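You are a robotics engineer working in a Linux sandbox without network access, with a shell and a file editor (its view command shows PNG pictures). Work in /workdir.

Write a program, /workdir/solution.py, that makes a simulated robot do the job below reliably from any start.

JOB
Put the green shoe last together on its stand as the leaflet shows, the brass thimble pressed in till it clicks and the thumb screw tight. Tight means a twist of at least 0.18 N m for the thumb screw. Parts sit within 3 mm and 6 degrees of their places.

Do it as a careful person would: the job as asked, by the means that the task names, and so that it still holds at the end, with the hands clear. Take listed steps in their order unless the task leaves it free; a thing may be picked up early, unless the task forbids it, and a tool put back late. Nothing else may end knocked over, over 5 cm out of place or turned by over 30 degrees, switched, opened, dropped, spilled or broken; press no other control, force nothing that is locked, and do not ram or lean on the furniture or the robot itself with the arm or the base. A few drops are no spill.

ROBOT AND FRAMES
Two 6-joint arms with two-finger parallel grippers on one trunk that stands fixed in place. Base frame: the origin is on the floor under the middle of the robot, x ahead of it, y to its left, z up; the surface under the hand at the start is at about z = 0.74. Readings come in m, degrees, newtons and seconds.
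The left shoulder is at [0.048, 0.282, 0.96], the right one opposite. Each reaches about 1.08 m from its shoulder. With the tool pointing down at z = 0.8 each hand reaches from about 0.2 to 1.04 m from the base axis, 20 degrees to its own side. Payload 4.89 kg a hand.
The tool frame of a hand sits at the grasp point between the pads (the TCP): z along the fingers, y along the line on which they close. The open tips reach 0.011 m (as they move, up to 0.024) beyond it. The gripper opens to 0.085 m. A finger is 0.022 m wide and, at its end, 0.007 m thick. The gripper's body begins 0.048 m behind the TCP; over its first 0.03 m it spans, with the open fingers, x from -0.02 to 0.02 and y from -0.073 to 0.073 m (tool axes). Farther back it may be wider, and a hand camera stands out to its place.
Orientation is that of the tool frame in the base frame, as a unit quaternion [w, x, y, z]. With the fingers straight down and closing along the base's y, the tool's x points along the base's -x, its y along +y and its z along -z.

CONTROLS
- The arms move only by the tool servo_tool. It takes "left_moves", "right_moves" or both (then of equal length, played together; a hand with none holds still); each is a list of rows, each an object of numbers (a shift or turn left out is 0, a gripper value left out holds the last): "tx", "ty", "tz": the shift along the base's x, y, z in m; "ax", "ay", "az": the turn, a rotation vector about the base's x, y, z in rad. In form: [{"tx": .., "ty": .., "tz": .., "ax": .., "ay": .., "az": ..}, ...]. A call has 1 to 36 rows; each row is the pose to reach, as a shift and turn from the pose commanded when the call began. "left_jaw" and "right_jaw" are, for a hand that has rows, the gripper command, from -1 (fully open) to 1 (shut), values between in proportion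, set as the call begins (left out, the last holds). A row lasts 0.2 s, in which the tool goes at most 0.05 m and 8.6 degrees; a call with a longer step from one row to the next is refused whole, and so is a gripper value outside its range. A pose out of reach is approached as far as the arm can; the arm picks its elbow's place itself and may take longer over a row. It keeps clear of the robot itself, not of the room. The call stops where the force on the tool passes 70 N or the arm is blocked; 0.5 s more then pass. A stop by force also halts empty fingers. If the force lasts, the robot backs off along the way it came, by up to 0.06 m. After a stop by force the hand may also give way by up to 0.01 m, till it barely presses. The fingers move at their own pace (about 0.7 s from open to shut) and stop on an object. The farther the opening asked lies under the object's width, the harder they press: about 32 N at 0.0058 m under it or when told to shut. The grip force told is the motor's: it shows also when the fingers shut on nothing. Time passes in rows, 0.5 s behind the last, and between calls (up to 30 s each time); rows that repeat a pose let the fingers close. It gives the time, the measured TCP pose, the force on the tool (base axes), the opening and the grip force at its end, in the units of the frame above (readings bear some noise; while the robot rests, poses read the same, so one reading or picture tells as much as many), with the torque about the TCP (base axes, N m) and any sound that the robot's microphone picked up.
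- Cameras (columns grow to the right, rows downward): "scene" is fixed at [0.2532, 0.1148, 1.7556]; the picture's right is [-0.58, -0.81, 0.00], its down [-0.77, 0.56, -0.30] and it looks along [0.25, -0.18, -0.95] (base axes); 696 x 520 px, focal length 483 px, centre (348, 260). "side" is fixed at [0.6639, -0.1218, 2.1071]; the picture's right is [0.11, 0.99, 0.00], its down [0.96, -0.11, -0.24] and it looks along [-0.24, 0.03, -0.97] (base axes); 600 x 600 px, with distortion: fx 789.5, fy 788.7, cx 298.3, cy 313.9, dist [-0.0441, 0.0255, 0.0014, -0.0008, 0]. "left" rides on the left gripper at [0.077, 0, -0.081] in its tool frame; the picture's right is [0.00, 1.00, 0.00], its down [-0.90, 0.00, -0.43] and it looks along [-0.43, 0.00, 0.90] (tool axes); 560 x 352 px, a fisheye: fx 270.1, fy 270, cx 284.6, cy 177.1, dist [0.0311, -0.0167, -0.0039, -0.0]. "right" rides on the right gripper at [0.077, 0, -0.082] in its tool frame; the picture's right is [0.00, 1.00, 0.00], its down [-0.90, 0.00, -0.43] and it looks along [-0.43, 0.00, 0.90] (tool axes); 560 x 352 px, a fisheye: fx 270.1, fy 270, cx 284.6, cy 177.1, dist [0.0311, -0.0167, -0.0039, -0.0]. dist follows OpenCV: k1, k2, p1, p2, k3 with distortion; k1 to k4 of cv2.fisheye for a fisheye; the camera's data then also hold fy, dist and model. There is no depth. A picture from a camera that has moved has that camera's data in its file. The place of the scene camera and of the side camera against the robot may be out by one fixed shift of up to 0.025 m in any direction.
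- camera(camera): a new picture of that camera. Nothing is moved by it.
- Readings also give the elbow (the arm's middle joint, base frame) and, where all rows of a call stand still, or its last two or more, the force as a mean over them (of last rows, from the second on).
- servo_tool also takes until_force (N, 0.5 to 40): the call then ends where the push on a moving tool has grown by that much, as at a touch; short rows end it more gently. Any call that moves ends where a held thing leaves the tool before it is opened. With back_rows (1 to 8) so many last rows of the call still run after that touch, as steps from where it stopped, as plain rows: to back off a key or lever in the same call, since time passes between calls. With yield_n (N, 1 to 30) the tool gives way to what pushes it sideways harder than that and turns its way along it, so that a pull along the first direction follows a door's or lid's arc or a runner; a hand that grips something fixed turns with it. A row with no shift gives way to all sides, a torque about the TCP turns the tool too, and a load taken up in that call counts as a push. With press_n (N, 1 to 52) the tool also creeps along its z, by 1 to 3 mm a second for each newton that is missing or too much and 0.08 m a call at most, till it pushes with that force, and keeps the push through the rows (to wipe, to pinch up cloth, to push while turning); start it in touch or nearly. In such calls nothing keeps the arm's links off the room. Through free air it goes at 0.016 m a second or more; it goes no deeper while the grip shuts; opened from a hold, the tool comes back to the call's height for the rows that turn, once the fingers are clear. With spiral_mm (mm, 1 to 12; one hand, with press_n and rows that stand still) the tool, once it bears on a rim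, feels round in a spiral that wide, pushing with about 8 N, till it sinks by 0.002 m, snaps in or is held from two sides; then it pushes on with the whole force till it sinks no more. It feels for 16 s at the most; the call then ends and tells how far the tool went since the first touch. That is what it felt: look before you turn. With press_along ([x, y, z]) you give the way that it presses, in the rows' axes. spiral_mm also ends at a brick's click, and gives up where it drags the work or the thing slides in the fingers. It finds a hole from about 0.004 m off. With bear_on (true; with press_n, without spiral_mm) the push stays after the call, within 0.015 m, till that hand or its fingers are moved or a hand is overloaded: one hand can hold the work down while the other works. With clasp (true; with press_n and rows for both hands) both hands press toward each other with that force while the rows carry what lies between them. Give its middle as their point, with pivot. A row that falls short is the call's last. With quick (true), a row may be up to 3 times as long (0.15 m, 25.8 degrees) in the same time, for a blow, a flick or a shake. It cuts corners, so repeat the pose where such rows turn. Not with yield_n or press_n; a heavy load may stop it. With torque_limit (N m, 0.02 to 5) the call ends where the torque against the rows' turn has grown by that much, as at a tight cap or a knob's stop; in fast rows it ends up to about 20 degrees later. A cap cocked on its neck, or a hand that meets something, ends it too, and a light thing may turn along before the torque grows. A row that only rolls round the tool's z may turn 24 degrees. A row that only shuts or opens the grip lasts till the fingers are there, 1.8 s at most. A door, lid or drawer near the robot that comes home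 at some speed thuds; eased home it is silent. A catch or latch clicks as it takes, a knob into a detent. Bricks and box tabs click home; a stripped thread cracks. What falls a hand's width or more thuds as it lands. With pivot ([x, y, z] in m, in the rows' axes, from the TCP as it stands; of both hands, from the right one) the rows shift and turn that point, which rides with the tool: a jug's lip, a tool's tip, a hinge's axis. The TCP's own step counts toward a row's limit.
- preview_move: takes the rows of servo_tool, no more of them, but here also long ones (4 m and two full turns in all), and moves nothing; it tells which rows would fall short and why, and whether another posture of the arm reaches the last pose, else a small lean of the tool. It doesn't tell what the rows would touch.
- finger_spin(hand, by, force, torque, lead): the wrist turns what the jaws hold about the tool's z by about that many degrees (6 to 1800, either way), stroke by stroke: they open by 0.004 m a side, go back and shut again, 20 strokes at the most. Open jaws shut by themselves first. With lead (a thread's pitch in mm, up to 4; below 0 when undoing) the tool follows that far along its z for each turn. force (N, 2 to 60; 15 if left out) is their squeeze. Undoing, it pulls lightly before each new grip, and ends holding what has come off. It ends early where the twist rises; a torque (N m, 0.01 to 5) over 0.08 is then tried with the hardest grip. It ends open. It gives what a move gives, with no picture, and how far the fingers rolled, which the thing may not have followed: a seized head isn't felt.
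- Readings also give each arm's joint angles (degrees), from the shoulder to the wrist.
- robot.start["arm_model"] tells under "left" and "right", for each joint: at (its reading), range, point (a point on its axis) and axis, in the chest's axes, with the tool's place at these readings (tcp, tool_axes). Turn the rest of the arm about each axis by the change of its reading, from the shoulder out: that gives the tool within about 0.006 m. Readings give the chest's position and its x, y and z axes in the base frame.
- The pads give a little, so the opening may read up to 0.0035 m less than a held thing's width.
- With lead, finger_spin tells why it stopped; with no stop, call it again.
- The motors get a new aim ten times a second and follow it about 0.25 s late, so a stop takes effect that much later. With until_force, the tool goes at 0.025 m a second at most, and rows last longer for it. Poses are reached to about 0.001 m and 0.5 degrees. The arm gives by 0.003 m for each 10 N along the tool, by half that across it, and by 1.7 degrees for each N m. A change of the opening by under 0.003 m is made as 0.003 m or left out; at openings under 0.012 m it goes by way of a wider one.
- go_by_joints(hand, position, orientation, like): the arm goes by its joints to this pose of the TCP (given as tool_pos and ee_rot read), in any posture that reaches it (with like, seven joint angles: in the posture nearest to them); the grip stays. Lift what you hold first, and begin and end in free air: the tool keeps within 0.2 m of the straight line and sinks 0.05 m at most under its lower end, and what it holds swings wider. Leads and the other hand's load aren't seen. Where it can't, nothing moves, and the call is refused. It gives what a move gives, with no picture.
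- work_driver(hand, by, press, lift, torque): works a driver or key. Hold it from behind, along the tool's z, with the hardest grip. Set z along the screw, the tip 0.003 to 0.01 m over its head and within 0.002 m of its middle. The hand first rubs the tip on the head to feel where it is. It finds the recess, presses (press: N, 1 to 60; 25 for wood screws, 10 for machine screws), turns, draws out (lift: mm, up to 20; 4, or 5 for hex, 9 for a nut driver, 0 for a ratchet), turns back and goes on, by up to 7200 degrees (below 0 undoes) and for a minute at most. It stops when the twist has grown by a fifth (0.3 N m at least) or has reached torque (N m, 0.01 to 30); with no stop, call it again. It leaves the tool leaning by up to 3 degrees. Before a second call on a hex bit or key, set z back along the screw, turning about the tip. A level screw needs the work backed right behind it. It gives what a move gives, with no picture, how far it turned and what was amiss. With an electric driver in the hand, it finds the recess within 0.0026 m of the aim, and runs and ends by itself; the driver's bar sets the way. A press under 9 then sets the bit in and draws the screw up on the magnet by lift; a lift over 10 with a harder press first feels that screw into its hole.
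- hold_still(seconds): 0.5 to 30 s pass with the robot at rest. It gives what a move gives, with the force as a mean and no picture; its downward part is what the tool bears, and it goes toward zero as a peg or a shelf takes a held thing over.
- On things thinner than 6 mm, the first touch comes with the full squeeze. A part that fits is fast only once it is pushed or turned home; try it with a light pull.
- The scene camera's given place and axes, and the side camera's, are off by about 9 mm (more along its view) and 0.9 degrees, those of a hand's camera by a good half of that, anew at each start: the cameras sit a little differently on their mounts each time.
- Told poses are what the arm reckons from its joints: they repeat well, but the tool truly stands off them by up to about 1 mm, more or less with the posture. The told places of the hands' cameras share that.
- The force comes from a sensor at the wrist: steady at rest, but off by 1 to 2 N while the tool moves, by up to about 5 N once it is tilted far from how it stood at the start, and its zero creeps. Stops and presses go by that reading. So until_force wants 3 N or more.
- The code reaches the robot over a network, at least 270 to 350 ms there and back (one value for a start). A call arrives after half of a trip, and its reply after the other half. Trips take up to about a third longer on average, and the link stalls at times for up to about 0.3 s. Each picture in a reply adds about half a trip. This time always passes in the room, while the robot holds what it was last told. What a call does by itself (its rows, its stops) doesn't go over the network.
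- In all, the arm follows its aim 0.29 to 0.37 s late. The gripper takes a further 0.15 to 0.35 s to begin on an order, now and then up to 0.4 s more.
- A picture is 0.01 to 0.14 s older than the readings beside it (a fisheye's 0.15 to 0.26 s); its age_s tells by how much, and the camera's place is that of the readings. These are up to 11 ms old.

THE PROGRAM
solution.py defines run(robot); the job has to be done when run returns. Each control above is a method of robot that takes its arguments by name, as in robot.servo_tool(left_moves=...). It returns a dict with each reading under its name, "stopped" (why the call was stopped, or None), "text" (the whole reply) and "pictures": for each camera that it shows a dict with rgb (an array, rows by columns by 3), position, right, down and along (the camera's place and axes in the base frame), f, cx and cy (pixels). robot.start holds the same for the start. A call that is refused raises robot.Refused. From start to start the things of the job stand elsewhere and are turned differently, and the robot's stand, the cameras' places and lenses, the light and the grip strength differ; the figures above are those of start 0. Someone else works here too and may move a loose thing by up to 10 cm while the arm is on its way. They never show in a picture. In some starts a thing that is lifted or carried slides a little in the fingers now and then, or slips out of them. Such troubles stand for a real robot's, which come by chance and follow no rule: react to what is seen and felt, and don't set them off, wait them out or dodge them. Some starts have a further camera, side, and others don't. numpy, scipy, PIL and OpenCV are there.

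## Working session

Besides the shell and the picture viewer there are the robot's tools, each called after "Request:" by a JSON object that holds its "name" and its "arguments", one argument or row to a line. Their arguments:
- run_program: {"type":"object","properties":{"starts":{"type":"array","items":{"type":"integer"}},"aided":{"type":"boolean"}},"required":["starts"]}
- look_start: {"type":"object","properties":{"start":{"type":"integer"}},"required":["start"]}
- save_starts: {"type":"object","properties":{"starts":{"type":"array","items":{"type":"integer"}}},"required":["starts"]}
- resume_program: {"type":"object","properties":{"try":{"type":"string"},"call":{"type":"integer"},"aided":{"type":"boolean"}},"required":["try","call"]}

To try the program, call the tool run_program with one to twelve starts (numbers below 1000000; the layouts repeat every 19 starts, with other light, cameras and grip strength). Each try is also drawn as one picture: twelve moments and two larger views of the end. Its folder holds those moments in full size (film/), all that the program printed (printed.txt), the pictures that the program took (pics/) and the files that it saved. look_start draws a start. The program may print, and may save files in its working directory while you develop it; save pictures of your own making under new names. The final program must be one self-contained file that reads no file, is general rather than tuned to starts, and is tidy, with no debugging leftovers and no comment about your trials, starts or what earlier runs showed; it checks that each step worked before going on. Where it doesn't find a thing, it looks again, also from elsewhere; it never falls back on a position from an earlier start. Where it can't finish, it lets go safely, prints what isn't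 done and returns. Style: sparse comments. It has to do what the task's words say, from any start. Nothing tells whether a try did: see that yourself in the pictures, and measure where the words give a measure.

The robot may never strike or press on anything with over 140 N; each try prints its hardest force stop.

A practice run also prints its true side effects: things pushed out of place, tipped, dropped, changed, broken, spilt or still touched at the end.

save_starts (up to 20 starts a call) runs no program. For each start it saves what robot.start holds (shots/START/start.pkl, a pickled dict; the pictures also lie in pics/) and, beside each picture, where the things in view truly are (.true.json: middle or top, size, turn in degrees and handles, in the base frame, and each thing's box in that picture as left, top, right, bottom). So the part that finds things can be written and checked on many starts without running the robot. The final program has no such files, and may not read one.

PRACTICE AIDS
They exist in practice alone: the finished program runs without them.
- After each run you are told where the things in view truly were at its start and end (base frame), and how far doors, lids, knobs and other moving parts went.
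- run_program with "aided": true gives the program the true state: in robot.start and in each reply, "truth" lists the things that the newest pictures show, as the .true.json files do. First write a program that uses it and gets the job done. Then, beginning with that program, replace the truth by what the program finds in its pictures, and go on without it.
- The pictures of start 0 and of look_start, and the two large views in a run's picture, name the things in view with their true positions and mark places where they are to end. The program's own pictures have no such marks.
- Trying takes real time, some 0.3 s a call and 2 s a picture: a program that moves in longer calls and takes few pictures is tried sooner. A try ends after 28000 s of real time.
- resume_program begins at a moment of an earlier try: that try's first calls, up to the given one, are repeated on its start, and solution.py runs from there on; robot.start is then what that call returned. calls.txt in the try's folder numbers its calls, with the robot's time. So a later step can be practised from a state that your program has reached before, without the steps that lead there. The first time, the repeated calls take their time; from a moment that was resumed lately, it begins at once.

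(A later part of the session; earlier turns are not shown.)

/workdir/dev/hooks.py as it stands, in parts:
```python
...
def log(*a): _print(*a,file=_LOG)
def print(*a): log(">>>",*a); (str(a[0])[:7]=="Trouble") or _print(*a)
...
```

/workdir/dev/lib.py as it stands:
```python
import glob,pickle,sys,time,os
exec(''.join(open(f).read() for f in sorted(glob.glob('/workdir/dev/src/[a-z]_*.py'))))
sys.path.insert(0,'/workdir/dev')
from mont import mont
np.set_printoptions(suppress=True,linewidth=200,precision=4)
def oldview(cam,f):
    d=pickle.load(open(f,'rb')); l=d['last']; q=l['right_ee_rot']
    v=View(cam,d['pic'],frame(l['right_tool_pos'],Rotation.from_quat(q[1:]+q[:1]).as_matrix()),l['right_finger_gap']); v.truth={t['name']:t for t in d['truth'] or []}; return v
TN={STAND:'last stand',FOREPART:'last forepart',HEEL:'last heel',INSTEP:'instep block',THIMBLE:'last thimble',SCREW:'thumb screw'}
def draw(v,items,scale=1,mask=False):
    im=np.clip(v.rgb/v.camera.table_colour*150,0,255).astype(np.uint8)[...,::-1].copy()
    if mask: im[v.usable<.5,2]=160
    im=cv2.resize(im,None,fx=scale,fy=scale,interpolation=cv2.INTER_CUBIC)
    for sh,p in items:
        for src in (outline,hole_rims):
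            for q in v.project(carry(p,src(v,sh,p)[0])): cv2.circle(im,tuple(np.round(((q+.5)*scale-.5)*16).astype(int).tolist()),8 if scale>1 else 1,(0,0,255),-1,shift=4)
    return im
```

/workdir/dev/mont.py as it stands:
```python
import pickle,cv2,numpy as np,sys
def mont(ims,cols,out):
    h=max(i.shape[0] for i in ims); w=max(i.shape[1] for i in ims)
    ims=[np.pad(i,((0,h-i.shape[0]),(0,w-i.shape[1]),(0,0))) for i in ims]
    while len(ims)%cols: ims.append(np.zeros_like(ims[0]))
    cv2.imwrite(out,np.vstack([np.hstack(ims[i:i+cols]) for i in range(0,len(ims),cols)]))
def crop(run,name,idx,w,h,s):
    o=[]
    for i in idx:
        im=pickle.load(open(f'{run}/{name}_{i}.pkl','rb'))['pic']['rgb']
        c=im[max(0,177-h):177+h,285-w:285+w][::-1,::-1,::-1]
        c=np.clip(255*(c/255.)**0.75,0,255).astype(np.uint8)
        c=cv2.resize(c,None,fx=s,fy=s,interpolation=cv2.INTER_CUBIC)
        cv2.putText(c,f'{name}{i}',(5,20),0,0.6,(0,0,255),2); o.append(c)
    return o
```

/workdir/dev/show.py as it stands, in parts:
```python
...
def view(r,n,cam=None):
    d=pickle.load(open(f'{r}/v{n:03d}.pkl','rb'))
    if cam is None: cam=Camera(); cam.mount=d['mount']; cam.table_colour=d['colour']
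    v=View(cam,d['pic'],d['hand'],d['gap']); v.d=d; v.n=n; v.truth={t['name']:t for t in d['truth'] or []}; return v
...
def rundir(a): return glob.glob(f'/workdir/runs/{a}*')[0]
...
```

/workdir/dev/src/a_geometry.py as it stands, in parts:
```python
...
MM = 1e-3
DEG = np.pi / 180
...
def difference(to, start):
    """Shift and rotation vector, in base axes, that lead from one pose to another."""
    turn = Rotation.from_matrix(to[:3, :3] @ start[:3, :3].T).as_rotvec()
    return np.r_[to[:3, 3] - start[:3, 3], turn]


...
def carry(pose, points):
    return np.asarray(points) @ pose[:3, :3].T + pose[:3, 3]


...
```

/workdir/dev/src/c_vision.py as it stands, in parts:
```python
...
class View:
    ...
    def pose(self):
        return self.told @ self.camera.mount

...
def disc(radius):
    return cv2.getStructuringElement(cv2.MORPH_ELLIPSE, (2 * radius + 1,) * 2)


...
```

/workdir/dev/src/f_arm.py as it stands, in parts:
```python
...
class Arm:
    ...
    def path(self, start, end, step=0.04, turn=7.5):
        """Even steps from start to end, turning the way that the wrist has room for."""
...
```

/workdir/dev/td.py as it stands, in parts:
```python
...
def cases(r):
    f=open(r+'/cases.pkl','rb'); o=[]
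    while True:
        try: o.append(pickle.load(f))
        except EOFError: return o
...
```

```bash
cd /workdir/dev; sed -n 1,300p src/g_job.py
```

```text
# ---------------------------------------------------------------- the job

# Where the finger tips go on a green part (mm), the hand's turn on it, its width there, and how far it slides home.
Grip = namedtuple("Grip", "point turn width way", defaults=[0])
GRIPS = {FOREPART: Grip((-1.3, 32.5, 6), 90, 0.080, 0.016), HEEL: Grip((1, -70.7, 36), 0, 0.0775, 0.034),
         INSTEP: Grip((3.8, -9, 35.5), 90, 0.046, 0.012)}
WAISTS = {FOREPART: Grip((4, -14, 20), 90, 0.053), HEEL: Grip((0, -64, 25), 90, 0.052)}
# The part that takes a pin, its head's middle, width and offset on the pads, its shaft's length and how deep it is put.
Pin = namedtuple("Pin", "part head width aside length depth")
PINS = {THIMBLE: Pin(HEEL, 0.0045, 0.020, 0.0045, 0.026, 0.014), SCREW: Pin(INSTEP, 0.0115, 0.026, 0.002, 0.033, 0.029)}
# How each thing may shift (mm) and turn (degrees) between the pads, in the hand's axes.
SLIDES = {FOREPART: (0.7, 0.4, 5, 1, 6, 1), HEEL: (0.7, 0.3, 5, 0.5, 3, 0.3), INSTEP: (0.3, 0.3, 5, 0.5, 3, 0.5)}
SURE = {FOREPART: 0.65, HEEL: 0.65, INSTEP: 0.65, THIMBLE: 0.5, SCREW: 0.33}
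SURVEYS = ([(0.62, -0.38), (0.62, -0.12), (0.62, 0.12), (0.40, 0.12), (0.40, -0.12), (0.40, -0.38)],
           [(0.56, -0.39), (0.56, -0.2), (0.56, 0.0), (0.56, 0.22), (0.36, 0.22), (0.36, 0.0), (0.36, -0.26)])
HOVER_Z = 0.845
TWIST = 0.26
MOST_TROUBLES = 16


def facing(yaw):
    """Of the two hand yaws that close along one line, the one that keeps the camera off the leaflet."""
    return (yaw + 90) % 180 - 90


def aim(point, distance, yaw, pitch):
    """Hand pose that puts the camera at that distance from the point, looking at it."""
    hand = tool((0, 0, 0), yaw, pitch)
    return frame(point - carry(hand, (0.077 - 0.43 * distance, 0, -0.082 + 0.903 * distance))) @ hand


def grasp_pose(grip, pose, flip=0):
    return tool(carry(pose, np.array(grip.point) * MM) + reach(grip.width) * UP, facing(heading(pose[:3, 0]) + grip.turn) + flip)


def slanted_grasp(shape, pose):
    """Takes a lying pin by its head at a slant, so that the hand can stand it up."""
    pin, slant = PINS[shape], tool((0, 0, 0), shape.yaw(pose), -40)
    return frame(carry(pose, pin.head * UP) - carry(slant, (-pin.aside, 0, reach(pin.width) - 0.0055))) @ slant


def hover(shape, pose):
    return tool((*shape.spot(pose)[:2], HOVER_Z), facing(shape.yaw(pose) + (GRIPS[shape].turn if shape in GRIPS else 0)))


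def rests_on_table(shape, pose):
    low = carry(pose, shape.skin)[:, 2].min() - TABLE_Z
    return abs(low) < 0.004 and abs(np.arccos(np.clip(pose[2, 2], -1, 1)) - np.arccos(shape.rest[2, 2])) < 8 * DEG


class Job:
    def __init__(self, robot):
        self.robot, self.arm, self.camera = robot, Arm(robot, "right"), Camera()
        self.overview, self.first_surveys = [], {}
        self.stand = self.front = self.wall = self.leaflet = self.room = None
        self.placed, self.astray = {}, {}
        self.load = self.grip = None
        self.clicked = self.tight = self.centred = False
        self.failed_grasps = []

    # ------------------------------------------------------------ getting about and looking

    def look(self):
        picture = self.robot.camera(camera="right")["pictures"]["right"]
        return View(self.camera, picture, self.arm.pose, self.arm.gap)

    def top(self):
        """Height of the tallest thing but the leaflet."""
        tops = [carry(pose, shape.skin)[:, 2].max() for shape, pose in self.placed.items()]
        return max([0.83 if self.astray else 0.8, *tops])

    def clear_height(self, hand):
        return hand[2, 3] + self.top() + 0.03 - carry(hand, hand_points(0))[:, 2].min()

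    def carrying_height(self, hand):
        points = carry(hand, np.r_[hand_points(self.arm.gap), carry(self.grip, self.load.skin)])
        bare, cluttered = (TABLE_Z, BLOCK_Z) if self.load in PINS else (TABLE_Z + 0.015, self.top())
        under = np.select([off_stand(self.stand, points) < 0.016, self.room(points) < 0.016], [self.top(), cluttered], bare)
        return hand[2, 3] + (under - points[:, 2]).max() + 0.014

    def corners(self, target):
        """The way to a target: sideways only on the robot's side of the stand's middle, clear of the leaflet."""
        start, limit = self.arm.pose, 0.42 if self.stand is None else self.stand[0, 3] - 0.02
        return [start, *(frame((min(limit - pose[0, 3], 0), 0, 0)) @ pose for pose in (start, target)), target]

    def travel(self, target, gap=None):
        """Up, across and down with the empty hand."""
        start, way = self.arm.pose, []
        if norm(difference(target, start)[:2]) > 0.03 or norm(difference(target, start)[3:]) > 30 * DEG:
            height = max(map(self.clear_height, [start, *self.arm.path(start, target, 1, 20)]))
            way = [at_height(pose, max(pose[2, 3], height)) for pose in self.corners(target)]
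        self.arm.move(*way, target, gap=gap)

    def convey(self, target):
        """Carries the load no higher than what lies under it asks for, so that it can't fall far."""
        way = [self.arm.pose, *self.arm.through(self.corners(target), 0.02)]
        needs, rows = np.array([self.carrying_height(pose) for pose in way]), np.arange(len(way))
        heights = (needs - 0.018 * np.abs(rows[:, None] - rows)).max(1)
        self.arm.move(*map(at_height, way, heights), target, step=0.028)

    def wall_room(self, hand):
        return carry(hand, WRIST)[1] - WRIST_ROOM - self.wall

    def has_room(self, hand):
        return self.wall_room(hand) >= 0 and self.leaflet(carry(hand, hand_points(0.08))).max() < 0

    def can_go(self, hand):
        return self.has_room(hand) and self.arm.can_reach(hand)

    def rise(self):
        hand = self.arm.pose
        top = at_height(hand, max(self.clear_height(hand), hand[2, 3]))
        self.arm.follow(self.arm.path(hand, top, 0.015) + [top])

    def make_room(self):
        left = Arm(self.robot, "left")
        for arm in (left, self.arm):
            x, y, z = arm.pose[:3, 3]
            arm.move(tool((x - 0.04, y, max(z, 1.06))), gap=0.085)
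        left.move(tool((0.4, 0.55, 1.06)))

    def survey(self, pattern=0):
        if self.arm.pose[2, 3] < 1.03:
            self.travel(tool((0.40, -0.3, 1.045), 0, -10), gap=0.085)
        views = []
        for x, y in SURVEYS[pattern]:
            self.arm.move(tool((x, y, 1.045), 0, -10))
            views.append(self.look())
        for view, earlier in zip(views, self.first_surveys.setdefault(pattern, views)):
            view.earlier = earlier
        self.overview = views

    def look_around(self, point):
        views = []
        for yaw, pitch in ((-80, -15), (-60, 18), (0, 20), (60, 18), (80, -15)):
            for hand in (aim(point, 0.24, yaw, pitch), aim(point, 0.24, yaw, 0)):
                rightmost = hand[1, 3] - self.wall_room(hand) + MM
                hand[:2, 3] = np.clip(hand[:2, 3], (0.28, rightmost), (self.stand[0, 3] + 0.05, 0.3))
                if self.can_go(hand):
                    with suppress(OutOfReach):
                        self.travel(hand, gap=0.085)
                    views.append(self.look())
                    break
        return views

    def calibrate(self):
        """Finds the stand and corrects the camera's mount on its white line."""
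        self.camera.table_colour = table_colour(self.overview, (WORK_AREA[0], (0.18, 0.35)))
        for _, guess in search(STAND, self.overview, WORK_AREA)[:2]:
            views = []
            for yaw, pitch, along in ((0, 0, 0), (-80, -15, 0.04), (-80, 15, -0.04), (0, -20, 0), (80, 15, 0.04), (80, -15, -0.04)):
                self.arm.move(aim(carry(guess, (0, along, 0)), 0.25, yaw, pitch))
                views.append(self.look())
            turns = [fit_white_line(views[:1], guess @ about("z", turn)) for turn in (0, 180)]
            stand, share = fit_white_line(views, max(turns, key=lambda t: t[1])[0], calibrate=True)
            if share > 0.7:
                self.stand, _ = fit_white_line(views + self.overview, stand, calibrate=True)
                self.front, self.wall = table_edges(self.overview)
                self.leaflet = leaflet_map(self.overview, self.stand)
                return
            self.camera.mount = np.eye(4)
        raise Trouble("the stand wasn't found")

    def beside(self, shape):
        return [(other, pose) for other, pose in self.placed.items() if other is not shape]

    def inspect(self):
        """Measures the green parts on the stand, looking along the last from both ends."""
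        views, along = [], facing(STAND.yaw(self.stand))
        for yaw in sorted((along - 90, along + 90), key=lambda yaw: abs(yaw - tool_yaw(self.arm.pose))):
            self.travel(aim(carry(self.stand, (0, 0, 0.03)), 0.21, yaw, 0), gap=0.085)
            views.append(self.look())
        stand, share = fit(STAND, views, self.stand, (3, 3, 2, 0.2, 0.2, 2), beside=self.beside(STAND))
        if share < 0.5:
            raise Trouble("the stand has moved")
        self.stand = level((*stand[:2, 3], self.stand[2, 3]), STAND.yaw(stand))
        for part in GRIPS:
            if part in self.placed and not (part is INSTEP and SCREW in self.placed):
                pose, share = fit(part, views, self.placed[part], (3, 3, 1, 0.3, 0.3, 3), beside=self.beside(part))
                if share < 0.45:
                    self.astray[part] = carry(self.placed.pop(part), part.middle)
                    raise Trouble(f"the {part.name} isn't in its place")
                self.placed[part] = pose

    def seat(self, shape):
        """Where a thing belongs, given the parts that are in place."""
        if shape in PINS:
            part = PINS[shape].part
            x, y, _ = carry(self.placed[part], np.array(part.holes[0][1]) * MM)
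            return frame((x, y, self.stand[2, 3] + TOP * MM + 0.0008))
        base = self.stand if shape is FOREPART else self.placed[FOREPART]
        return level((*base[:2, 3], self.stand[2, 3] + 0.0008), heading(base[:3, 0])) @ frame((0, 0.0003 * (shape is HEEL), 0))

    # ------------------------------------------------------------ finding things

    def look_closely(self, shape, guess):
        """Views from right above the thing, or from around it where the hand can't get there."""
        hand, views = hover(shape, guess), []
        if not self.can_go(hand):
            return self.look_around(shape.spot(guess))
        for turn in (np.copysign(60, tool_yaw(hand)), 0) if shape in PINS else (0,):
            self.travel(hand @ about("z", turn), gap=0.075)
            views.append(self.look())
        return views

    def close_look(self, shape, guess):
        """Follows a guess until the shape is seen from close by: its pose and the views, or None."""
        for _ in range(3):
            spot = shape.spot(guess)
            views = self.on_free_table(spot) and self.look_closely(shape, guess)
            if not views:
                return None
            guess, sure = locate(shape, views, spot, 0.05 if shape is SCREW else 0.12)
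            if sure < SURE[shape]:
                return None
            if norm(shape.spot(guess) - spot) < 0.015:
                return guess, views
        return None

    def on_free_table(self, spot):
        """The leaflet's drawings look much like the parts, and its white margin like the screw."""
        margin = min(-self.leaflet(spot), spot[0] - self.front, spot[1] - self.wall)
        return margin > 0.007 and off_stand(self.stand, spot) > 0

    def find_resting(self, shape):
        guesses = [pose for _, pose in search(shape, self.overview, WORK_AREA) if self.on_free_table(shape.spot(pose))]
        for guess in guesses[:4]:
            if shape is SCREW:
                guess, sure = locate(shape, self.look_around(shape.spot(guess)), shape.spot(guess), 0.03)
                if sure < 0.25:
                    continue
            found = self.close_look(shape, guess)
            if found:
                return found
        return None

    def find_astray(self, shape):
        others = self.beside(shape)
        for other in GRIPS:
            if shape in GRIPS and other is not shape and other not in self.placed:
                others += [(other, pose) for score, pose in search(other, self.overview, WORK_AREA)[:1] if score > 0.72]
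        near, spread = (self.astray[shape], 0.18) if shape in self.astray else (self.stand[:3, 3], 0.25)
        points = stray_points(shape, self.overview, near, spread, others, shape is SCREW and shape in self.astray)
        points = [point for point in points if self.leaflet(on_table(point)) < 0.005]
        finds = []
        for point in points[:3]:
            views = self.look_around(point)
            for centre in stray_points(shape, views, point, 0.04, others)[:1]:
                finds.append((*locate_stray(shape, views, centre, others, [self.seat(shape)]), views))
                if shape is SCREW:
                    finds += [(*locate(form, views, on_table(centre), 0.02), views) for form in (SCREW, UPENDED)]
            if any(sure > 0.6 for _, sure, _ in finds):
                break
        for pose, sure, views in sorted(finds, key=lambda find: -find[1])[:1]:
            if sure > 0.6 * SURE[shape]:
                return rests_on_table(shape, pose) and self.close_look(shape, pose) or (pose, views)
        return None

    def find(self, shape):
        """The thing's pose and the views that show it."""
        ways = self.find_resting, self.find_astray
        for way in ways[::-1] if shape in self.astray else ways:
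            found = way(shape)
            if found:
                return found
        raise Trouble(f"the {shape.name} wasn't found")

    # ------------------------------------------------------------ taking up and putting down

    def close_on(self, shape, hand, width, slack=0.005):
        self.failed_grasps.append(hand)
        if self.arm.feel(hand, 6):
            raise Trouble(f"something is in the way to the {shape.name}")
        self.arm.jaws(0)
        if self.arm.empty or not width - slack < self.arm.gap < width + 0.005:
            self.arm.jaws(width + 0.012)
            raise Trouble(f"the fingers missed the {shape.name}")
        self.failed_grasps.clear()

    def is_untried(self, hand):
        steps = (difference(hand, other) for other in self.failed_grasps)
        return all(norm(step[:3]) > 0.012 or norm(step[3:]) > 18 * DEG for step in steps)

    def check_load(self):
        if self.arm.empty:
            raise Trouble(f"the {self.load.name} slipped out of the fingers")

    def lift(self, shape, pose):
        self.astray.pop(shape, None)
        self.load, self.grip = shape, inv(self.arm.pose) @ pose
        self.arm.move(raised(self.arm.pose, 0.015), step=0.005)
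        self.check_load()

    def let_go(self):
        self.arm.jaws(min(self.arm.gap + 0.013, 0.085))
        self.load = None
        self.arm.move(self.arm.pose @ frame((0, 0, -0.035)), step=0.012)
        self.rise()
```

```bash
cd /workdir/dev; sed -n 300,600p src/g_job.py
```

```text
        self.rise()

    def free_lane(self, spot, enough):
        """The nearest strip of table with enough room for a thing and the slanting hand behind it."""
        xs, ys = np.arange(self.front + 0.1, self.stand[0, 3] + 0.01, 0.02), np.arange(self.wall + 0.24, 0.15, 0.02)
        lanes = [level((x, y, TABLE_Z), yaw) for x, y, yaw in box(xs, ys, (90, 55, 125, -55, -90))]
        strip = np.outer(np.linspace(-0.01, 0.08, 6), (1, 0, 0))
        lanes.sort(key=lambda lane: 0.05 * norm((lane[:3, 3] - spot)[:2]) - min(*self.room(carry(lane, strip)), enough))
        for lane in lanes:
            hands = [lane @ tool(0.03 * UP, 0, pitch) for pitch in (-45, 0)]
            if abs(wrist_turn(hands[0])) < 135 and all(map(self.has_room, hands)) and self.arm.can_reach(*hands):
                return Laying(lane, self.has_room)
        raise Trouble("there is no room on the table")

    def put_down(self, laying):
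        """Lays the load in the lane and returns how it should have come to rest."""
        shape, (hand, _) = self.load, laying.best(self.load, self.grip, self.arm.gap)
        self.convey(raised(hand, 0.015))
        self.arm.feel(raised(hand, -0.002), 4, 0.002)
        self.check_load()
        self.let_go()
        return shape.resting(shape.spot(hand @ self.grip), shape.yaw(hand @ self.grip))

    def lay_out(self, shape, pose, heights, enough):
        """Takes up a thing however it lies and lays it on bare table as it should lie."""
        laying = self.free_lane(shape.spot(pose), enough)
        options = [(hand, width) for _, hand, width in grasps(shape, pose, heights, laying)
                   if self.wall_room(hand) > 0 and self.is_untried(hand)]
        for hand, width in options[:60]:
            if self.arm.can_reach(hand @ frame((0, 0, -0.055)), hand):
                self.travel(hand @ frame((0, 0, -0.055)), gap=min(width + 0.011, 0.085))
                self.close_on(shape, hand, width, slack=width)
                self.lift(shape, pose)
                return self.put_down(laying)
        self.failed_grasps.clear()
        raise Trouble(f"the {shape.name} can't be grasped")

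    def handy_grasp(self, shape, pose, heights):
        """The grasp from which a thing can go straight to its place, if it lies so."""
        if shape in GRIPS:
            hand = grasp_pose(GRIPS[shape], pose)
            if abs(wrist_turn(self.seat(shape) @ inv(pose) @ hand)) > 160:
                hand = grasp_pose(GRIPS[shape], pose, 180)
        else:
            hand = slanted_grasp(shape, pose)
            if abs(wrist_turn(hand)) > 150 or crowding(hand, PINS[shape].width, heights) > 5:
                return None
        return hand if rests_on_table(shape, pose) and self.is_untried(hand) and self.can_go(raised(hand, 0.06)) else None

    def is_seated(self, shape, pose):
        seat = self.seat(shape)
        miss = carry(pose, shape.middle) - carry(seat, shape.middle)
        if shape in PINS:
            return norm(miss[:2]) < 0.004 and abs(miss[2]) < 0.02 and pose[2, 2] > np.cos(12 * DEG)
        turn = difference(pose, seat)[3:] / DEG
        return (norm(miss[:2]) < (0.007 if shape is FOREPART else 0.0025) and abs(miss[2]) < 0.0025
                and norm(turn[:2]) < 3 and abs(turn[2]) < 6)

    def fetch(self, shape):
        """Takes a thing up, ready to go to its place. False if it turns out to be there already."""
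        pose, views = self.find(shape)
        if self.is_seated(shape, pose):
            self.astray.pop(shape, None)
            self.placed[shape] = pose
            return False
        for enough in (0.06 if shape in PINS else 0.08, 0.08, 0.09, 0.1):
            self.room = room_map(views + self.overview, (shape, pose), self.front)
            views += best_views(self.overview, shape.spot(pose), 3)
            heights = height_map(shape, pose, views, self.stand, self.beside(shape), self.leaflet)
            hand = self.handy_grasp(shape, pose, heights)
            if hand is not None:
                (self.take_pin if shape in PINS else self.take_part)(shape, pose, hand)
                return True
            laid = self.lay_out(shape, pose, heights, enough)
            found = self.close_look(shape, laid)
            if not found:
                self.astray[shape] = shape.spot(laid)
                raise Trouble(f"the {shape.name} didn't stay as it was laid")
            pose, views = found
        raise Trouble(f"the {shape.name} doesn't lie handy")

    # ------------------------------------------------------------ the green parts

    def watch_load(self):
        """Keeps track of a part that slides or swings in the fingers."""
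        self.check_load()
        view = self.look()
        contact = view.hand @ frame((0, 0, reach(view.gap) - 0.003))
        pose, share = max((fit(self.load, [view], view.hand @ self.grip, SLIDES[self.load], contact, (*wide, 5, 3, 2, 2))
                           for wide in ((), (14, 8), (26, 14, 8))), key=lambda f: f[1])
        if share < 0.35:
            raise Trouble(f"the {self.load.name} sits askew in the fingers")
        self.grip = inv(view.hand) @ pose

    def take_part(self, shape, pose, hand):
        self.travel(at_height(hand, HOVER_Z), gap=GRIPS[shape].width + 0.018)
        self.close_on(shape, hand, GRIPS[shape].width)
        self.lift(shape, fit(shape, [self.look()], pose, (2, 2, 0.1, 0.2, 0.2, 3))[0])
        self.arm.move(raised(hand, 0.03), step=0.015)
        self.watch_load()

    def height_over(self, seat):
        return (carry(self.arm.pose @ self.grip, self.load.skin) - carry(seat, self.load.skin))[:, 2].max()

    def lower_home(self, seat):
        """Lowers the held part till it bears, feeling round if it catches; True if it got all the way down."""
        for feel_round in (False, True, False):
            if feel_round:
                self.arm.press(10, spiral_mm=3)
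            else:
                self.arm.feel(raised(self.arm.pose, -self.height_over(seat) - 0.004), 6, 0.002)
            self.watch_load()
            if self.height_over(seat) < 0.003:
                return True
        return False

    def fit_part(self, shape):
        if self.fetch(shape):
            seat = self.seat(shape)
            # The instep block comes down a little toward the toe, to pass the heel's front edge.
            way_in = seat @ frame((0, 0.002 * (shape is INSTEP), 0))
            self.convey(raised(way_in @ inv(self.grip), 0.042))
            for _ in range(2):
                self.watch_load()
                self.arm.feel(raised(way_in @ inv(self.grip), GRIPS[shape].way + 0.004), 6)
                self.arm.settle(raised(seat @ inv(self.grip), GRIPS[shape].way + 0.002))
                if self.lower_home(seat):
                    break
                self.arm.move(raised(self.arm.pose, 0.04 - (self.arm.pose @ self.grip - seat)[2, 3]), step=0.005)
            else:
                raise Trouble(f"the {shape.name} didn't go home")
            self.placed[shape] = seat
            self.let_go()
        self.inspect()
        if shape is INSTEP:
            self.survey()

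    def misfit(self, shape):
        """How far the ends of a part lie off their places."""
        ends = shape.pieces[[0, -1]].mean(1)
        return norm((carry(self.placed[shape], ends) - carry(self.stand, ends))[:, :2], axis=1).max()

    def centre_last(self):
        """Shifts the last back onto the white line: tightening the screw tends to turn it."""
        self.inspect()
        for _ in range(4):
            shape = max(FOREPART, HEEL, key=self.misfit)
            if self.misfit(shape) < 0.0015:
                break
            hand, home = (grasp_pose(WAISTS[shape], pose) for pose in (self.placed[shape], self.stand))
            home = tool((*home[:2, 3], hand[2, 3]), tool_yaw(hand) + wrap(shape.yaw(self.stand) - shape.yaw(self.placed[shape])))
            self.travel(raised(hand, 0.07), gap=0.072)
            self.close_on(shape, hand, WAISTS[shape].width)
            self.arm.feel(home, 12, 0.001)
            self.let_go()
            self.placed[shape] = self.stand.copy()
            self.inspect()
        if max(map(self.misfit, (FOREPART, HEEL))) > 0.0028:
            raise Trouble("the last lies off the white line")
        self.centred = True

    # ------------------------------------------------------------ thimble and screw

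    def take_pin(self, shape, pose, hand):
        width = PINS[shape].width
        self.travel(raised(hand @ frame((0, 0, -0.03)), 0.02), gap=width + 0.014)
        self.arm.move(hand @ frame((0, 0, -0.02)))
        self.close_on(shape, hand, width)
        self.lift(shape, pose)
        self.grip[1, 3] = 0

    def set_pin(self, shape):
        if shape in self.placed or not self.fetch(shape):
            return
        seat, pin = self.seat(shape), PINS[shape]
        slant = tool((0, 0, 0), 0, -np.arctan2(self.grip[0, 2], -self.grip[2, 2]) / DEG)
        entry = frame(seat[:3, 3] + pin.length * UP - carry(slant, self.grip[:3, 3])) @ slant
        self.convey(raised(entry, 0.015))
        self.check_load()
        self.arm.settle(raised(entry, 0.002))
        self.arm.feel(raised(entry, -pin.depth), 4, 0.002)
        for options in ({}, {"spiral_mm": 4}):
            if self.arm.pose[2, 3] > entry[2, 3] - 0.006:
                self.arm.press(8, **options)
        self.check_load()
        if self.arm.pose[2, 3] > entry[2, 3] - 0.006:
            raise Trouble(f"the {shape.name} didn't find its hole")
        self.placed[shape] = seat
        self.let_go()

    def head_height(self, shape):
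        """Feels for the pin's head with shut fingers and stays on it."""
        mouth = self.seat(shape)[:3, 3]
        self.travel(tool(mouth + 0.07 * UP), gap=0)
        if not self.arm.feel(tool(mouth + (0.004 + reach(0)) * UP), 4, 0.002):
            self.astray[shape] = self.placed.pop(shape)[:3, 3]
            raise Trouble(f"the {shape.name} isn't in its hole")
        return self.arm.pose[2, 3] - reach(0) - mouth[2]

    def press_thimble(self):
        self.set_pin(THIMBLE)
        self.head_height(THIMBLE)
        for force in (12, 20, 28, 36, 44):
            self.arm.press(force, 8)
            if any(sound in self.arm.reply["text"].partition("heard")[2] for sound in ("snap", "click")):
                break
        else:
            if self.arm.pose[2, 3] - reach(0) - self.seat(THIMBLE)[2, 3] > 0.0086:
                raise Trouble("the thimble didn't click")
        self.clicked = True
        self.rise()
        self.inspect()

    def tighten_screw(self):
        self.set_pin(SCREW)
        mouth, height = self.seat(SCREW)[:3, 3], self.head_height(SCREW)
        self.arm.move(tool(mouth + 0.06 * UP), gap=0.04)
        self.close_on(SCREW, tool(mouth + (height - 0.011 + reach(0.026)) * UP), 0.026)
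        for _ in range(6):
            self.arm.reply = self.robot.finger_spin(hand="right", by=1200, lead=1, torque=TWIST)
            if "rose to the torque" in self.arm.reply["text"]:
                break
        else:
            raise Trouble("the thumb screw doesn't get tight")
        self.rise()
        height = self.head_height(SCREW)
        self.rise()
        if height > 0.018:
            raise Trouble("the thumb screw is jammed")
        self.tight = True

    # ------------------------------------------------------------ the whole

    def steps_left(self):
        steps = [(self.stand is not None, "stand found", self.calibrate),
                 *((part in self.placed, f"{part.name} in its place", partial(self.fit_part, part)) for part in GRIPS),
                 (self.clicked, "thimble pressed in", self.press_thimble),
                 (self.tight, "thumb screw tight", self.tighten_screw),
                 (self.centred, "last centred on the stand", self.centre_last)]
        return {name: step for done, name, step in steps if not done}

    def free_hand(self):
        shape = self.load
        if shape and self.arm.empty:
            self.load, self.astray[shape] = None, self.arm.pose[:3, 3]
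            self.arm.jaws(0.04 if shape in PINS else 0.085)
        if self.load:
            self.astray[shape] = shape.spot(self.put_down(self.free_lane(self.arm.pose[:3, 3], 0.08)))
        self.rise()

    def work(self, troubles):
        if not self.overview:
            self.make_room()
            self.survey(1)
        self.free_hand()
        self.survey(troubles % 2)
        if self.placed:
            self.inspect()
        while steps := self.steps_left():
            next(iter(steps.values()))()

    def withdraw(self):
        self.free_hand()
        if self.arm.pose[2, 3] < 1.0:
            self.travel(tool((0.40, -0.3, 1.0)), gap=0.085)


def run(robot):
    job = Job(robot)
    for troubles in range(MOST_TROUBLES):
        try:
            job.work(troubles)
            break
        except (Trouble, robot.Refused) as trouble:
            print(f"Trouble: {trouble}")
    try:
        job.withdraw()
    except (Trouble, robot.Refused) as trouble:
        print(f"Trouble: {trouble}")
    left = job.steps_left()
    print("Not done: " + ", ".join(left) if left else "The last is put together.")
```

```bash
cd /workdir/dev; cat hooks.py r7.py td.py show.py; ls; ls ../runs | tail -30 | tr '\n' ' '; nproc; free -g | head -2
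```

```text
# ---- development hooks
import pickle, sys, time
np.set_printoptions(suppress=True, linewidth=200, precision=2)
TN={STAND:'last stand',FOREPART:'last forepart',HEEL:'last heel',INSTEP:'instep block',THIMBLE:'last thimble',SCREW:'thumb screw'}
_LOG=open('log.txt','w',buffering=1); _print=print
def log(*a): _print(*a,file=_LOG)
def print(*a): log(">>>",*a); (str(a[0])[:7]=="Trouble") or _print(*a)
def six(a,b): return (difference(a,b)/np.repeat([MM,DEG],3)).round(1)
def who(n=2):
    f=sys._getframe(n); o=[]
    while f and len(o)<2:
        if 'self' in f.f_locals and isinstance(f.f_locals['self'],Job) and f.f_code.co_name[0]!='<': o.append(f.f_code.co_name)
        f=f.f_back
    return '<'.join(o)
_N=[0]; _J=[None]
def _look(self):
    _J[0]=self
    r=self.robot.camera(camera="right"); picture=r["pictures"]["right"]
    v=View(self.camera, picture, self.arm.pose, self.arm.gap); v.n=_N[0]; _N[0]+=1; v.truth=r.get('truth')
    pickle.dump(dict(pic=picture,hand=v.hand,gap=v.gap,mount=self.camera.mount,colour=self.camera.table_colour,truth=r.get('truth'),who=who(),stand=self.stand,placed={k.name:p for k,p in self.placed.items()},load=self.load and self.load.name,grip=self.grip,overview=[o.n for o in self.overview if hasattr(o,'n')]),open(f'v{v.n:03d}.pkl','wb'))
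    x=''
    if self.load and r.get('truth'):
        for t in r['truth']:
            if t['name']==TN[self.load]: x=f"true in hand {(carry(inv(v.hand),t['centre'])*1e3).round(1)} tilt {t['tilt']} yaw-hand {wrap(t['yaw']-tool_yaw(v.hand)):.0f}"
    if x or not who().startswith(('survey','calib','insp','look_ar')): log(f'  look {v.n} {who()} {x}')
    return v
Job.look=_look
def _notes(l): return [x[:200] for x in l['text'].split('\n') if not x.startswith(('left_','right_','chest','clock','right joints','left joints')) and 'as much as was asked' not in x]
_follow=Arm.follow
def follow(self,poses,gap=None,**o):
    r=_follow(self,poses,gap,**o); l=self.reply; t=_notes(l)
    if (o and (not r or 'press_n' in o)) or t or not r or (gap==0 and len(poses)==6): log(f"  {l['clock']:.0f}s {who()} {list(o.values())[:1]}{' spiral' if 'spiral_mm' in o else ''} ok={r} off={six(self.pose,poses[-1])[:3]} z={self.pose[2,3]:.4f} F={self.reading('ft_force')} gap={self.gap}",*t, l['stopped'][:90] if not r and not o else '')
    return r
Arm.follow=follow
_fit=fit
def fit(shape,views,pose,spread,*a,**k):
    p,q=_fit(shape,views,pose,spread,*a,**k)
    if sys._getframe(1).f_code.co_name not in ('locate','locate_stray','<listcomp>'):
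        c=frame(shape.pieces.mean((0,1))); S=_J[0].stand; w=who()
        log(f'  fit {shape.name} {w} share={q:.2f} change={six(inv(pose@c)@p@c,np.eye(4))}', f'on stand={six(inv(S)@p@c,c)}' if w.startswith('insp') else '')
        pickle.dump((shape.name,[v.n for v in views],pose,p,q),open('fits.pkl','ab'))
    return p,q
_locate=locate
def locate(shape,views,centre,radius,*a,**k):
    p,q=_locate(shape,views,centre,radius,*a,**k); log(f'  locate {shape.name} sure={q:.2f} at {(shape.spot(p)*1e3).round(1)} yaw {shape.yaw(p):.1f} moved {norm(shape.spot(p)-centre)*1e3:.0f}')
    pickle.dump((shape.name,[v.n for v in views],p,p,q),open('fits.pkl','ab')); return p,q
_search=search
def search(shape,views,region,*a,**k):
    f=_search(shape,views,region,*a,**k); log(f'  search {shape.name}',[(round(float(s),2),(shape.spot(p)[:2]*1e3).round().tolist()) for s,p in f[:4]]); return f
_fwl=fit_white_line
def fit_white_line(views,stand,*a,**k):
    p,q=_fwl(views,stand,*a,**k); log(f'  line share={q:.2f} at {(p[:3,3]*1e3).round(1)} yaw {STAND.yaw(p):.1f} mount {six(views[0].camera.mount,np.eye(4))}'); return p,q
def _wrap(name):
    f=getattr(Job,name)
    def g(self,*a,**k):
        r=f(self,*a,**k); log(f'  {name} ->',np.round(float(r),4)); return r
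    setattr(Job,name,g)
for _n in ('head_height','lower_home'): _wrap(_n)
_crowding=crowding
def crowding(*a):
    c=_crowding(*a)
    if sys._getframe(1).f_code.co_name=='handy_grasp': log(f'  crowding {c:.1f} yaw {tool_yaw(a[0]):.0f}')
    return c
_grasps=grasps
def grasps(shape,pose,*a):
    t=time.process_time(); o=_grasps(shape,pose,*a)
    log(f'  grasps {shape.name} n={len(o)} {time.process_time()-t:.1f}s',[(round(float(c)),round(float(tool_yaw(h))),round(float(np.arccos(np.clip(-h[2,2],-1,1))/DEG)),round(float(w*1e3))) for c,h,w in o[:4]]); return o
_ls=locate_stray
def locate_stray(shape,views,centre,*a):
    p,q=_ls(shape,views,centre,*a); log(f'  locate_stray {shape.name} sure={q:.2f} middle {(carry(p,shape.middle)*1e3).round(1)} z-axis {p[:3,2]} y-axis {p[:3,1]} low {carry(p,shape.skin)[:,2].min():.4f}',*[f"TRUE {t['centre']} tilt {t['tilt']}" for t in views[-1].truth or [] if t['name']==TN[shape]])
    pickle.dump((shape.name,[v.n for v in views],p,p,q),open('fits.pkl','ab')); return p,q
_sp=stray_points
def stray_points(shape,views,near,*a):
    o=_sp(shape,views,near,*a); log(f'  stray_points {shape.name} near {(near*1e3).round()}',[(x*1e3).round().tolist() for x in o[:3]]); return o
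_te=table_edges
def table_edges(v):
    o=_te(v); log('  edges',np.round(o,3)); return o
_fl=Job.free_lane
def free_lane(self,spot,enough):
    t=time.process_time(); o=_fl(self,spot,enough); log(f'  lane from {(spot[:2]*1e3).round()} to {(o.lane[:2,3]*1e3).round()} yaw {heading(o.lane[:3,0]):.0f} room {self.room(o.lane[None,:3,3])[0]:.3f} hands {len(o.hands)} {time.process_time()-t:.1f}s'); return o
Job.free_lane=free_lane
class _Robot:
    def __init__(s,r): s.r=r
    def __getattr__(s,n): return getattr(s.r,n)
    def finger_spin(s,**k):
        l=s.r.finger_spin(**k); log(f"  {l['clock']:.0f}s spin",l['right_tool_pos'],*_notes(l)); return l
_run=run
def run(robot): _run(_Robot(robot))
def restore(robot, run, n):
    job=Job(_Robot(robot)); _J[0]=job; import glob; run=glob.glob(f'/workdir/runs/{run}*')[0]; L=lambda k: pickle.load(open(f'{run}/v{k:03d}.pkl','rb')); d=L(n); SH={s.name:s for s in TN}
    job.camera.mount=d['mount']; job.camera.table_colour=d['colour']; job.stand=d['stand']; job.placed={SH[s]:p for s,p in d['placed'].items()}
    job.load=SH.get(d['load']); job.grip=d['grip']
    job.overview=[View(job.camera,e['pic'],e['hand'],e['gap']) for e in map(L,d['overview'])]; job.front,job.wall=table_edges(job.overview); job.leaflet=leaflet_map(job.overview,job.stand); return job
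_convey=Job.convey; _D=[0]; _rng=np.random.default_rng()
def convey(self,target):
    K=3
    if self.load is not SCREW or sys._getframe(1).f_code.co_name!='set_pin': return _convey(self,target)
    _D[0]+=1
    if _D[0]>K: raise SystemExit
    if _D[0]<2: p=frame((_rng.uniform(-0.055,0.01),_rng.uniform(-0.07,0.07),0.012))@target@about('y',_rng.uniform(0,25))
    else:
        side=_rng.choice((-1,1)); at=carry(self.stand,(side*0.045,_rng.uniform(-0.11,-0.02),0))
        p=tool((0,0,0),_rng.choice((90,-70)),-20); p=frame(at+0.022*UP-carry(p@self.grip,SCREW.middle))@p
    _convey(self,p); self.arm.jaws(0.04); self.arm.move(raised(p,0.05)); self.arm.jaws(0); raise Trouble('DROP')
Job.convey=convey
_fa=Job.find_astray; _F=[0,0]
def find_astray(self,shape):
    if shape is SCREW:
        if _F[0]!=_D[0]:
            _F[:]=_D[0],0
            t=[t for v in self.overview for t in v.truth if t['name']==TN[shape]]
            if not t: log('RESULT gone'); raise SystemExit
            c=np.array(t[0]['centre']); V=self.look_around(c); L=carry(inv(self.stand),c)
            log('RESULT',_D[0],(L*1e3).round(),t[0]['tilt']); pickle.dump(([v.n for v in self.overview],[v.n for v in V],t[0],self.astray[shape],[v.earlier.n for v in self.overview]),open('cases.pkl','ab'))
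        _F[1]+=1
        if _F[1]>2: log('RESULT gave up'); raise SystemExit
    return _fa(self,shape)
Job.find_astray=find_astray
_run2=run
def run(robot):
    try: _run2(robot)
    except SystemExit: pass
from show import *
def cases(r):
    f=open(r+'/cases.pkl','rb'); o=[]
    while True:
        try: o.append(pickle.load(f))
        except EOFError: return o
if __name__=='__main__':
  r0=rundir('025_start72'); ref=[view(r0,n) for n in view(r0,44).d['overview']]
  r=rundir('026'); rows=[]
  for ov,ar,t,near in cases(r):
    V=[view(r,n) for n in ov]; c=np.array(t['centre'])
    print([ (difference(a.hand,b.hand)/np.repeat([MM,DEG],3)).round(1).tolist() for a,b in zip(V,ref)][:3])
    idx=np.argsort([norm(v.pose[:2,3]-c[:2]) for v in V])[:2]; row=[]
    for k in idx:
        a,b=(np.log(cv2.GaussianBlur(np.float32(v.rgb),(0,0),0.8)+25) for v in (V[k],ref[k]))
        d=np.maximum(a-cv2.dilate(b,disc(1)),cv2.erode(b,disc(1))-a).max(2).clip(0)
        row.append(np.r_[V[k].rgb[...,::-1],np.dstack([np.uint8((d*1000).clip(0,255))]*3)])
    rows.append(np.hstack(row))
  cv2.imwrite('/workdir/view/a.png',cv2.resize(np.hstack(rows),None,fx=0.8,fy=0.8,interpolation=cv2.INTER_AREA))
from lib import *
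SH={s.name:s for s in TN}
def view(r,n,cam=None):
    d=pickle.load(open(f'{r}/v{n:03d}.pkl','rb'))
    if cam is None: cam=Camera(); cam.mount=d['mount']; cam.table_colour=d['colour']
    v=View(cam,d['pic'],d['hand'],d['gap']); v.d=d; v.n=n; v.truth={t['name']:t for t in d['truth'] or []}; return v
def fits(r):
    o=[]
    if not os.path.exists(f'{r}/fits.pkl'): return o
    f=open(f'{r}/fits.pkl','rb')
    while True:
        try: o.append(pickle.load(f))
        except EOFError: return o
def rundir(a): return glob.glob(f'/workdir/runs/{a}*')[0]
if __name__=='__main__':
    r=rundir(sys.argv[1]); F=fits(r); ims=[]; args=[a for a in sys.argv[2:] if a[0]!='-']; z='-z' in sys.argv
    for n in map(int,args):
        v=view(r,n); it=[(SH[f[0]],f[3]) for f in F if n in f[1]] if '-n' not in sys.argv else []
        if (v.camera.table_colour==1).all(): v.camera.table_colour=np.float32([150]*3)
        im=draw(v,it,2 if z else 1,'-m' in sys.argv)
        if z: im=im[100:660,280:840].copy()
        cv2.putText(im,f"{n} {v.d['who'][:30]}",(5,15),0,0.5,(0,255,255),1); ims.append(im)
    mont(ims,min(3,len(ims)),'/workdir/view/a.png')
base.py
cal0.pkl
cal0.py
cal1.pkl
cal1.py
carve.py
cn.sh
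drops.py
e1.py
e2.py
e3.py
e4.py
feat.py
feat2.py
hooks.py
lg.sh
lib.py
loft.pkl
loft.py
loft2.pkl
loft2.py
m1.py
mk.sh
mont.py
r1.py
r2.py
r3.py
r4.py
r5.py
r6.py
r6.txt
r7.py
show.py
showloft.py
src
src_old1
src_old2
src_old3
st.py
sub.py
t1.py
t10.py
t11.py
t2.py
t3.py
t4.py
t5.py
t6.py
t7.py
t8.py
t9.py
td.py
te.py
tg.py
tloc.py
tm.py
ts.py
tsc.py
tv.py
vis0.py
021_start33 021_start35 021_start37 022_start29 023_start33 024_start57 024_start58 024_start59 024_start60 024_start61 024_start62 024_start63 024_start64 024_start65 024_start66 025_start62 025_start63 025_start64 025_start67 025_start69 025_start72 026_start72 027_start76 027_start77 027_start78 027_start80 027_start81 027_start83 027_start84 027_start85 2
               total        used        free      shared  buff/cache   available
Mem:               3           0           3           0           0           3
```

```bash
cd /workdir/dev; cat lib.py | head -50; cat > tf.py <<'E'
from td import *
for r in sorted(glob.glob('/workdir/runs/027*')):
    if not os.path.exists(r+'/cases.pkl'): continue
    for k,c in enumerate(cases(r)):
        v=view(r,c[0][0]); t=c[2]
        print(r[-2:],k,c[0][0],len(c[0]),c[1],c[4][0],(np.array(t['centre'])*1e3).round(),'tilt',t['tilt'],'on stand',(carry(inv(v.d['stand']),t['centre'])*1e3).round(), 'moved',(norm((np.array(t['centre'])-c[3])[:2])*1e3).round())
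    print('   surveys:',[n for n in range(len(glob.glob(r+'/v*.pkl'))) if view(r,n).d['who'].startswith('survey') and not (n and view(r,n-1).d['who'].startswith('survey'))])
E
python tf.py
```

```text
import glob,pickle,sys,time,os
exec(''.join(open(f).read() for f in sorted(glob.glob('/workdir/dev/src/[a-z]_*.py'))))
sys.path.insert(0,'/workdir/dev')
from mont import mont
np.set_printoptions(suppress=True,linewidth=200,precision=4)
def oldview(cam,f):
    d=pickle.load(open(f,'rb')); l=d['last']; q=l['right_ee_rot']
    v=View(cam,d['pic'],frame(l['right_tool_pos'],Rotation.from_quat(q[1:]+q[:1]).as_matrix()),l['right_finger_gap']); v.truth={t['name']:t for t in d['truth'] or []}; return v
TN={STAND:'last stand',FOREPART:'last forepart',HEEL:'last heel',INSTEP:'instep block',THIMBLE:'last thimble',SCREW:'thumb screw'}
def draw(v,items,scale=1,mask=False):
    im=np.clip(v.rgb/v.camera.table_colour*150,0,255).astype(np.uint8)[...,::-1].copy()
    if mask: im[v.usable<.5,2]=160
    im=cv2.resize(im,None,fx=scale,fy=scale,interpolation=cv2.INTER_CUBIC)
    for sh,p in items:
        for src in (outline,hole_rims):
            for q in v.project(carry(p,src(v,sh,p)[0])): cv2.circle(im,tuple(np.round(((q+.5)*scale-.5)*16).astype(int).tolist()),8 if scale>1 else 1,(0,0,255),-1,shift=4)
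    return im
76 0 59 7 [68, 69, 70, 71, 72] 0 [435.  10. 765.] tilt 180 on stand [122. -65.   6.] moved 66.0
76 1 85 6 [93, 94, 95, 96, 97] 7 [511.  19. 767.] tilt 75 on stand [ 49. -87.   8.] moved 24.0
   surveys: [0, 40, 59, 85, 113, 137]
78 0 91 7 [100, 101, 102, 103, 104] 0 [388. -80. 765.] tilt 180 on stand [82. 29.  6.] moved 84.0
78 1 122 6 [130, 131, 132, 133, 134] 7 [ 319. -211.  753.] tilt 90 on stand [157. 157.  -6.] moved 5.0
78 2 152 7 [161, 162, 163, 164, 165] 0 [ 321. -193.  749.] tilt 76 on stand [154. 139. -10.] moved 3.0
   surveys: [0, 36, 57, 65, 91, 122, 152]
80 0 106 6 [114, 115, 116, 117, 118] 7 [411. -78. 749.] tilt 75 on stand [ 89.  39. -10.] moved 28.0
   surveys: [0, 21, 50, 64, 85, 106, 134, 158]
81 0 84 7 [93, 94, 95, 96, 97] 0 [432. -20. 765.] tilt 180 on stand [115. -79.   6.] moved 111.0
81 1 228 7 [244, 245, 246, 247, 248] 0 [583.  36. 767.] tilt 75 on stand [-46. -96.   8.] moved 26.0
   surveys: [0, 21, 34, 67, 84, 112, 120, 134, 147, 161, 174, 188, 201, 215, 228, 264, 287]
83 0 59 7 [68, 69, 70, 71, 72] 0 [306.  46. 765.] tilt 180 on stand [187. -86.   6.] moved 148.0
   surveys: [0, 40, 59, 87, 102, 118, 133, 149, 164, 180, 195, 211, 226, 242, 257, 273, 288]
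84 0 60 7 [69, 70, 71, 72, 73] 0 [ 416. -581.  745.] tilt 66 on stand [116. 530. -14.] moved 513.0
   surveys: [0, 41, 60, 89, 112]
85 0 57 7 [66, 67, 68, 69, 70] 0 [394.  -3. 749.] tilt 75 on stand [ 188. -132.  -10.] moved 181.0
   surveys: [0, 40, 57, 86, 109]
```

```bash
cd /workdir/dev; cat > tg2.py <<'E'
from td import *
def change(a,b):
    a,b=(np.log(cv2.GaussianBlur(np.float32(v.rgb),(0,0),0.8)+25) for v in (a,b))
    a=a-np.median(a-b,(0,1))
    return np.maximum(a-cv2.dilate(b,disc(1)),cv2.erode(b,disc(1))-a).max(2).clip(0)
rows=[]
for s,k,ref in ((76,1,40),(78,1,65),(80,0,85)):
    r=rundir(f'027_start{s}'); ov,ar,t,near,_=cases(r)[k]; c=np.array(t['centre'])
    V=[view(r,n) for n in ov]; R=[view(r,ref+i) for i in range(6)]
    print([ (norm(difference(a.hand,b.hand)/np.repeat([MM,DEG],3))).round(1).tolist() for a,b in zip(V,R)])
    i=np.argmin([norm(v.pose[:2,3]-c[:2]) for v in V])
    rows.append(np.hstack([R[i].rgb[...,::-1],V[i].rgb[...,::-1],np.dstack([np.uint8((change(V[i],R[i])*1000).clip(0,255))]*3)]))
cv2.imwrite('/workdir/view/a.png',np.vstack(rows))
E
python tg2.py
```

```text
[0.9, 0.8, 0.8, 0.9, 1.0, 1.4]
[1.0, 0.7, 0.5, 0.7, 0.8, 0.8]
[0.9, 0.9, 0.9, 0.9, 1.3, 0.6]
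```

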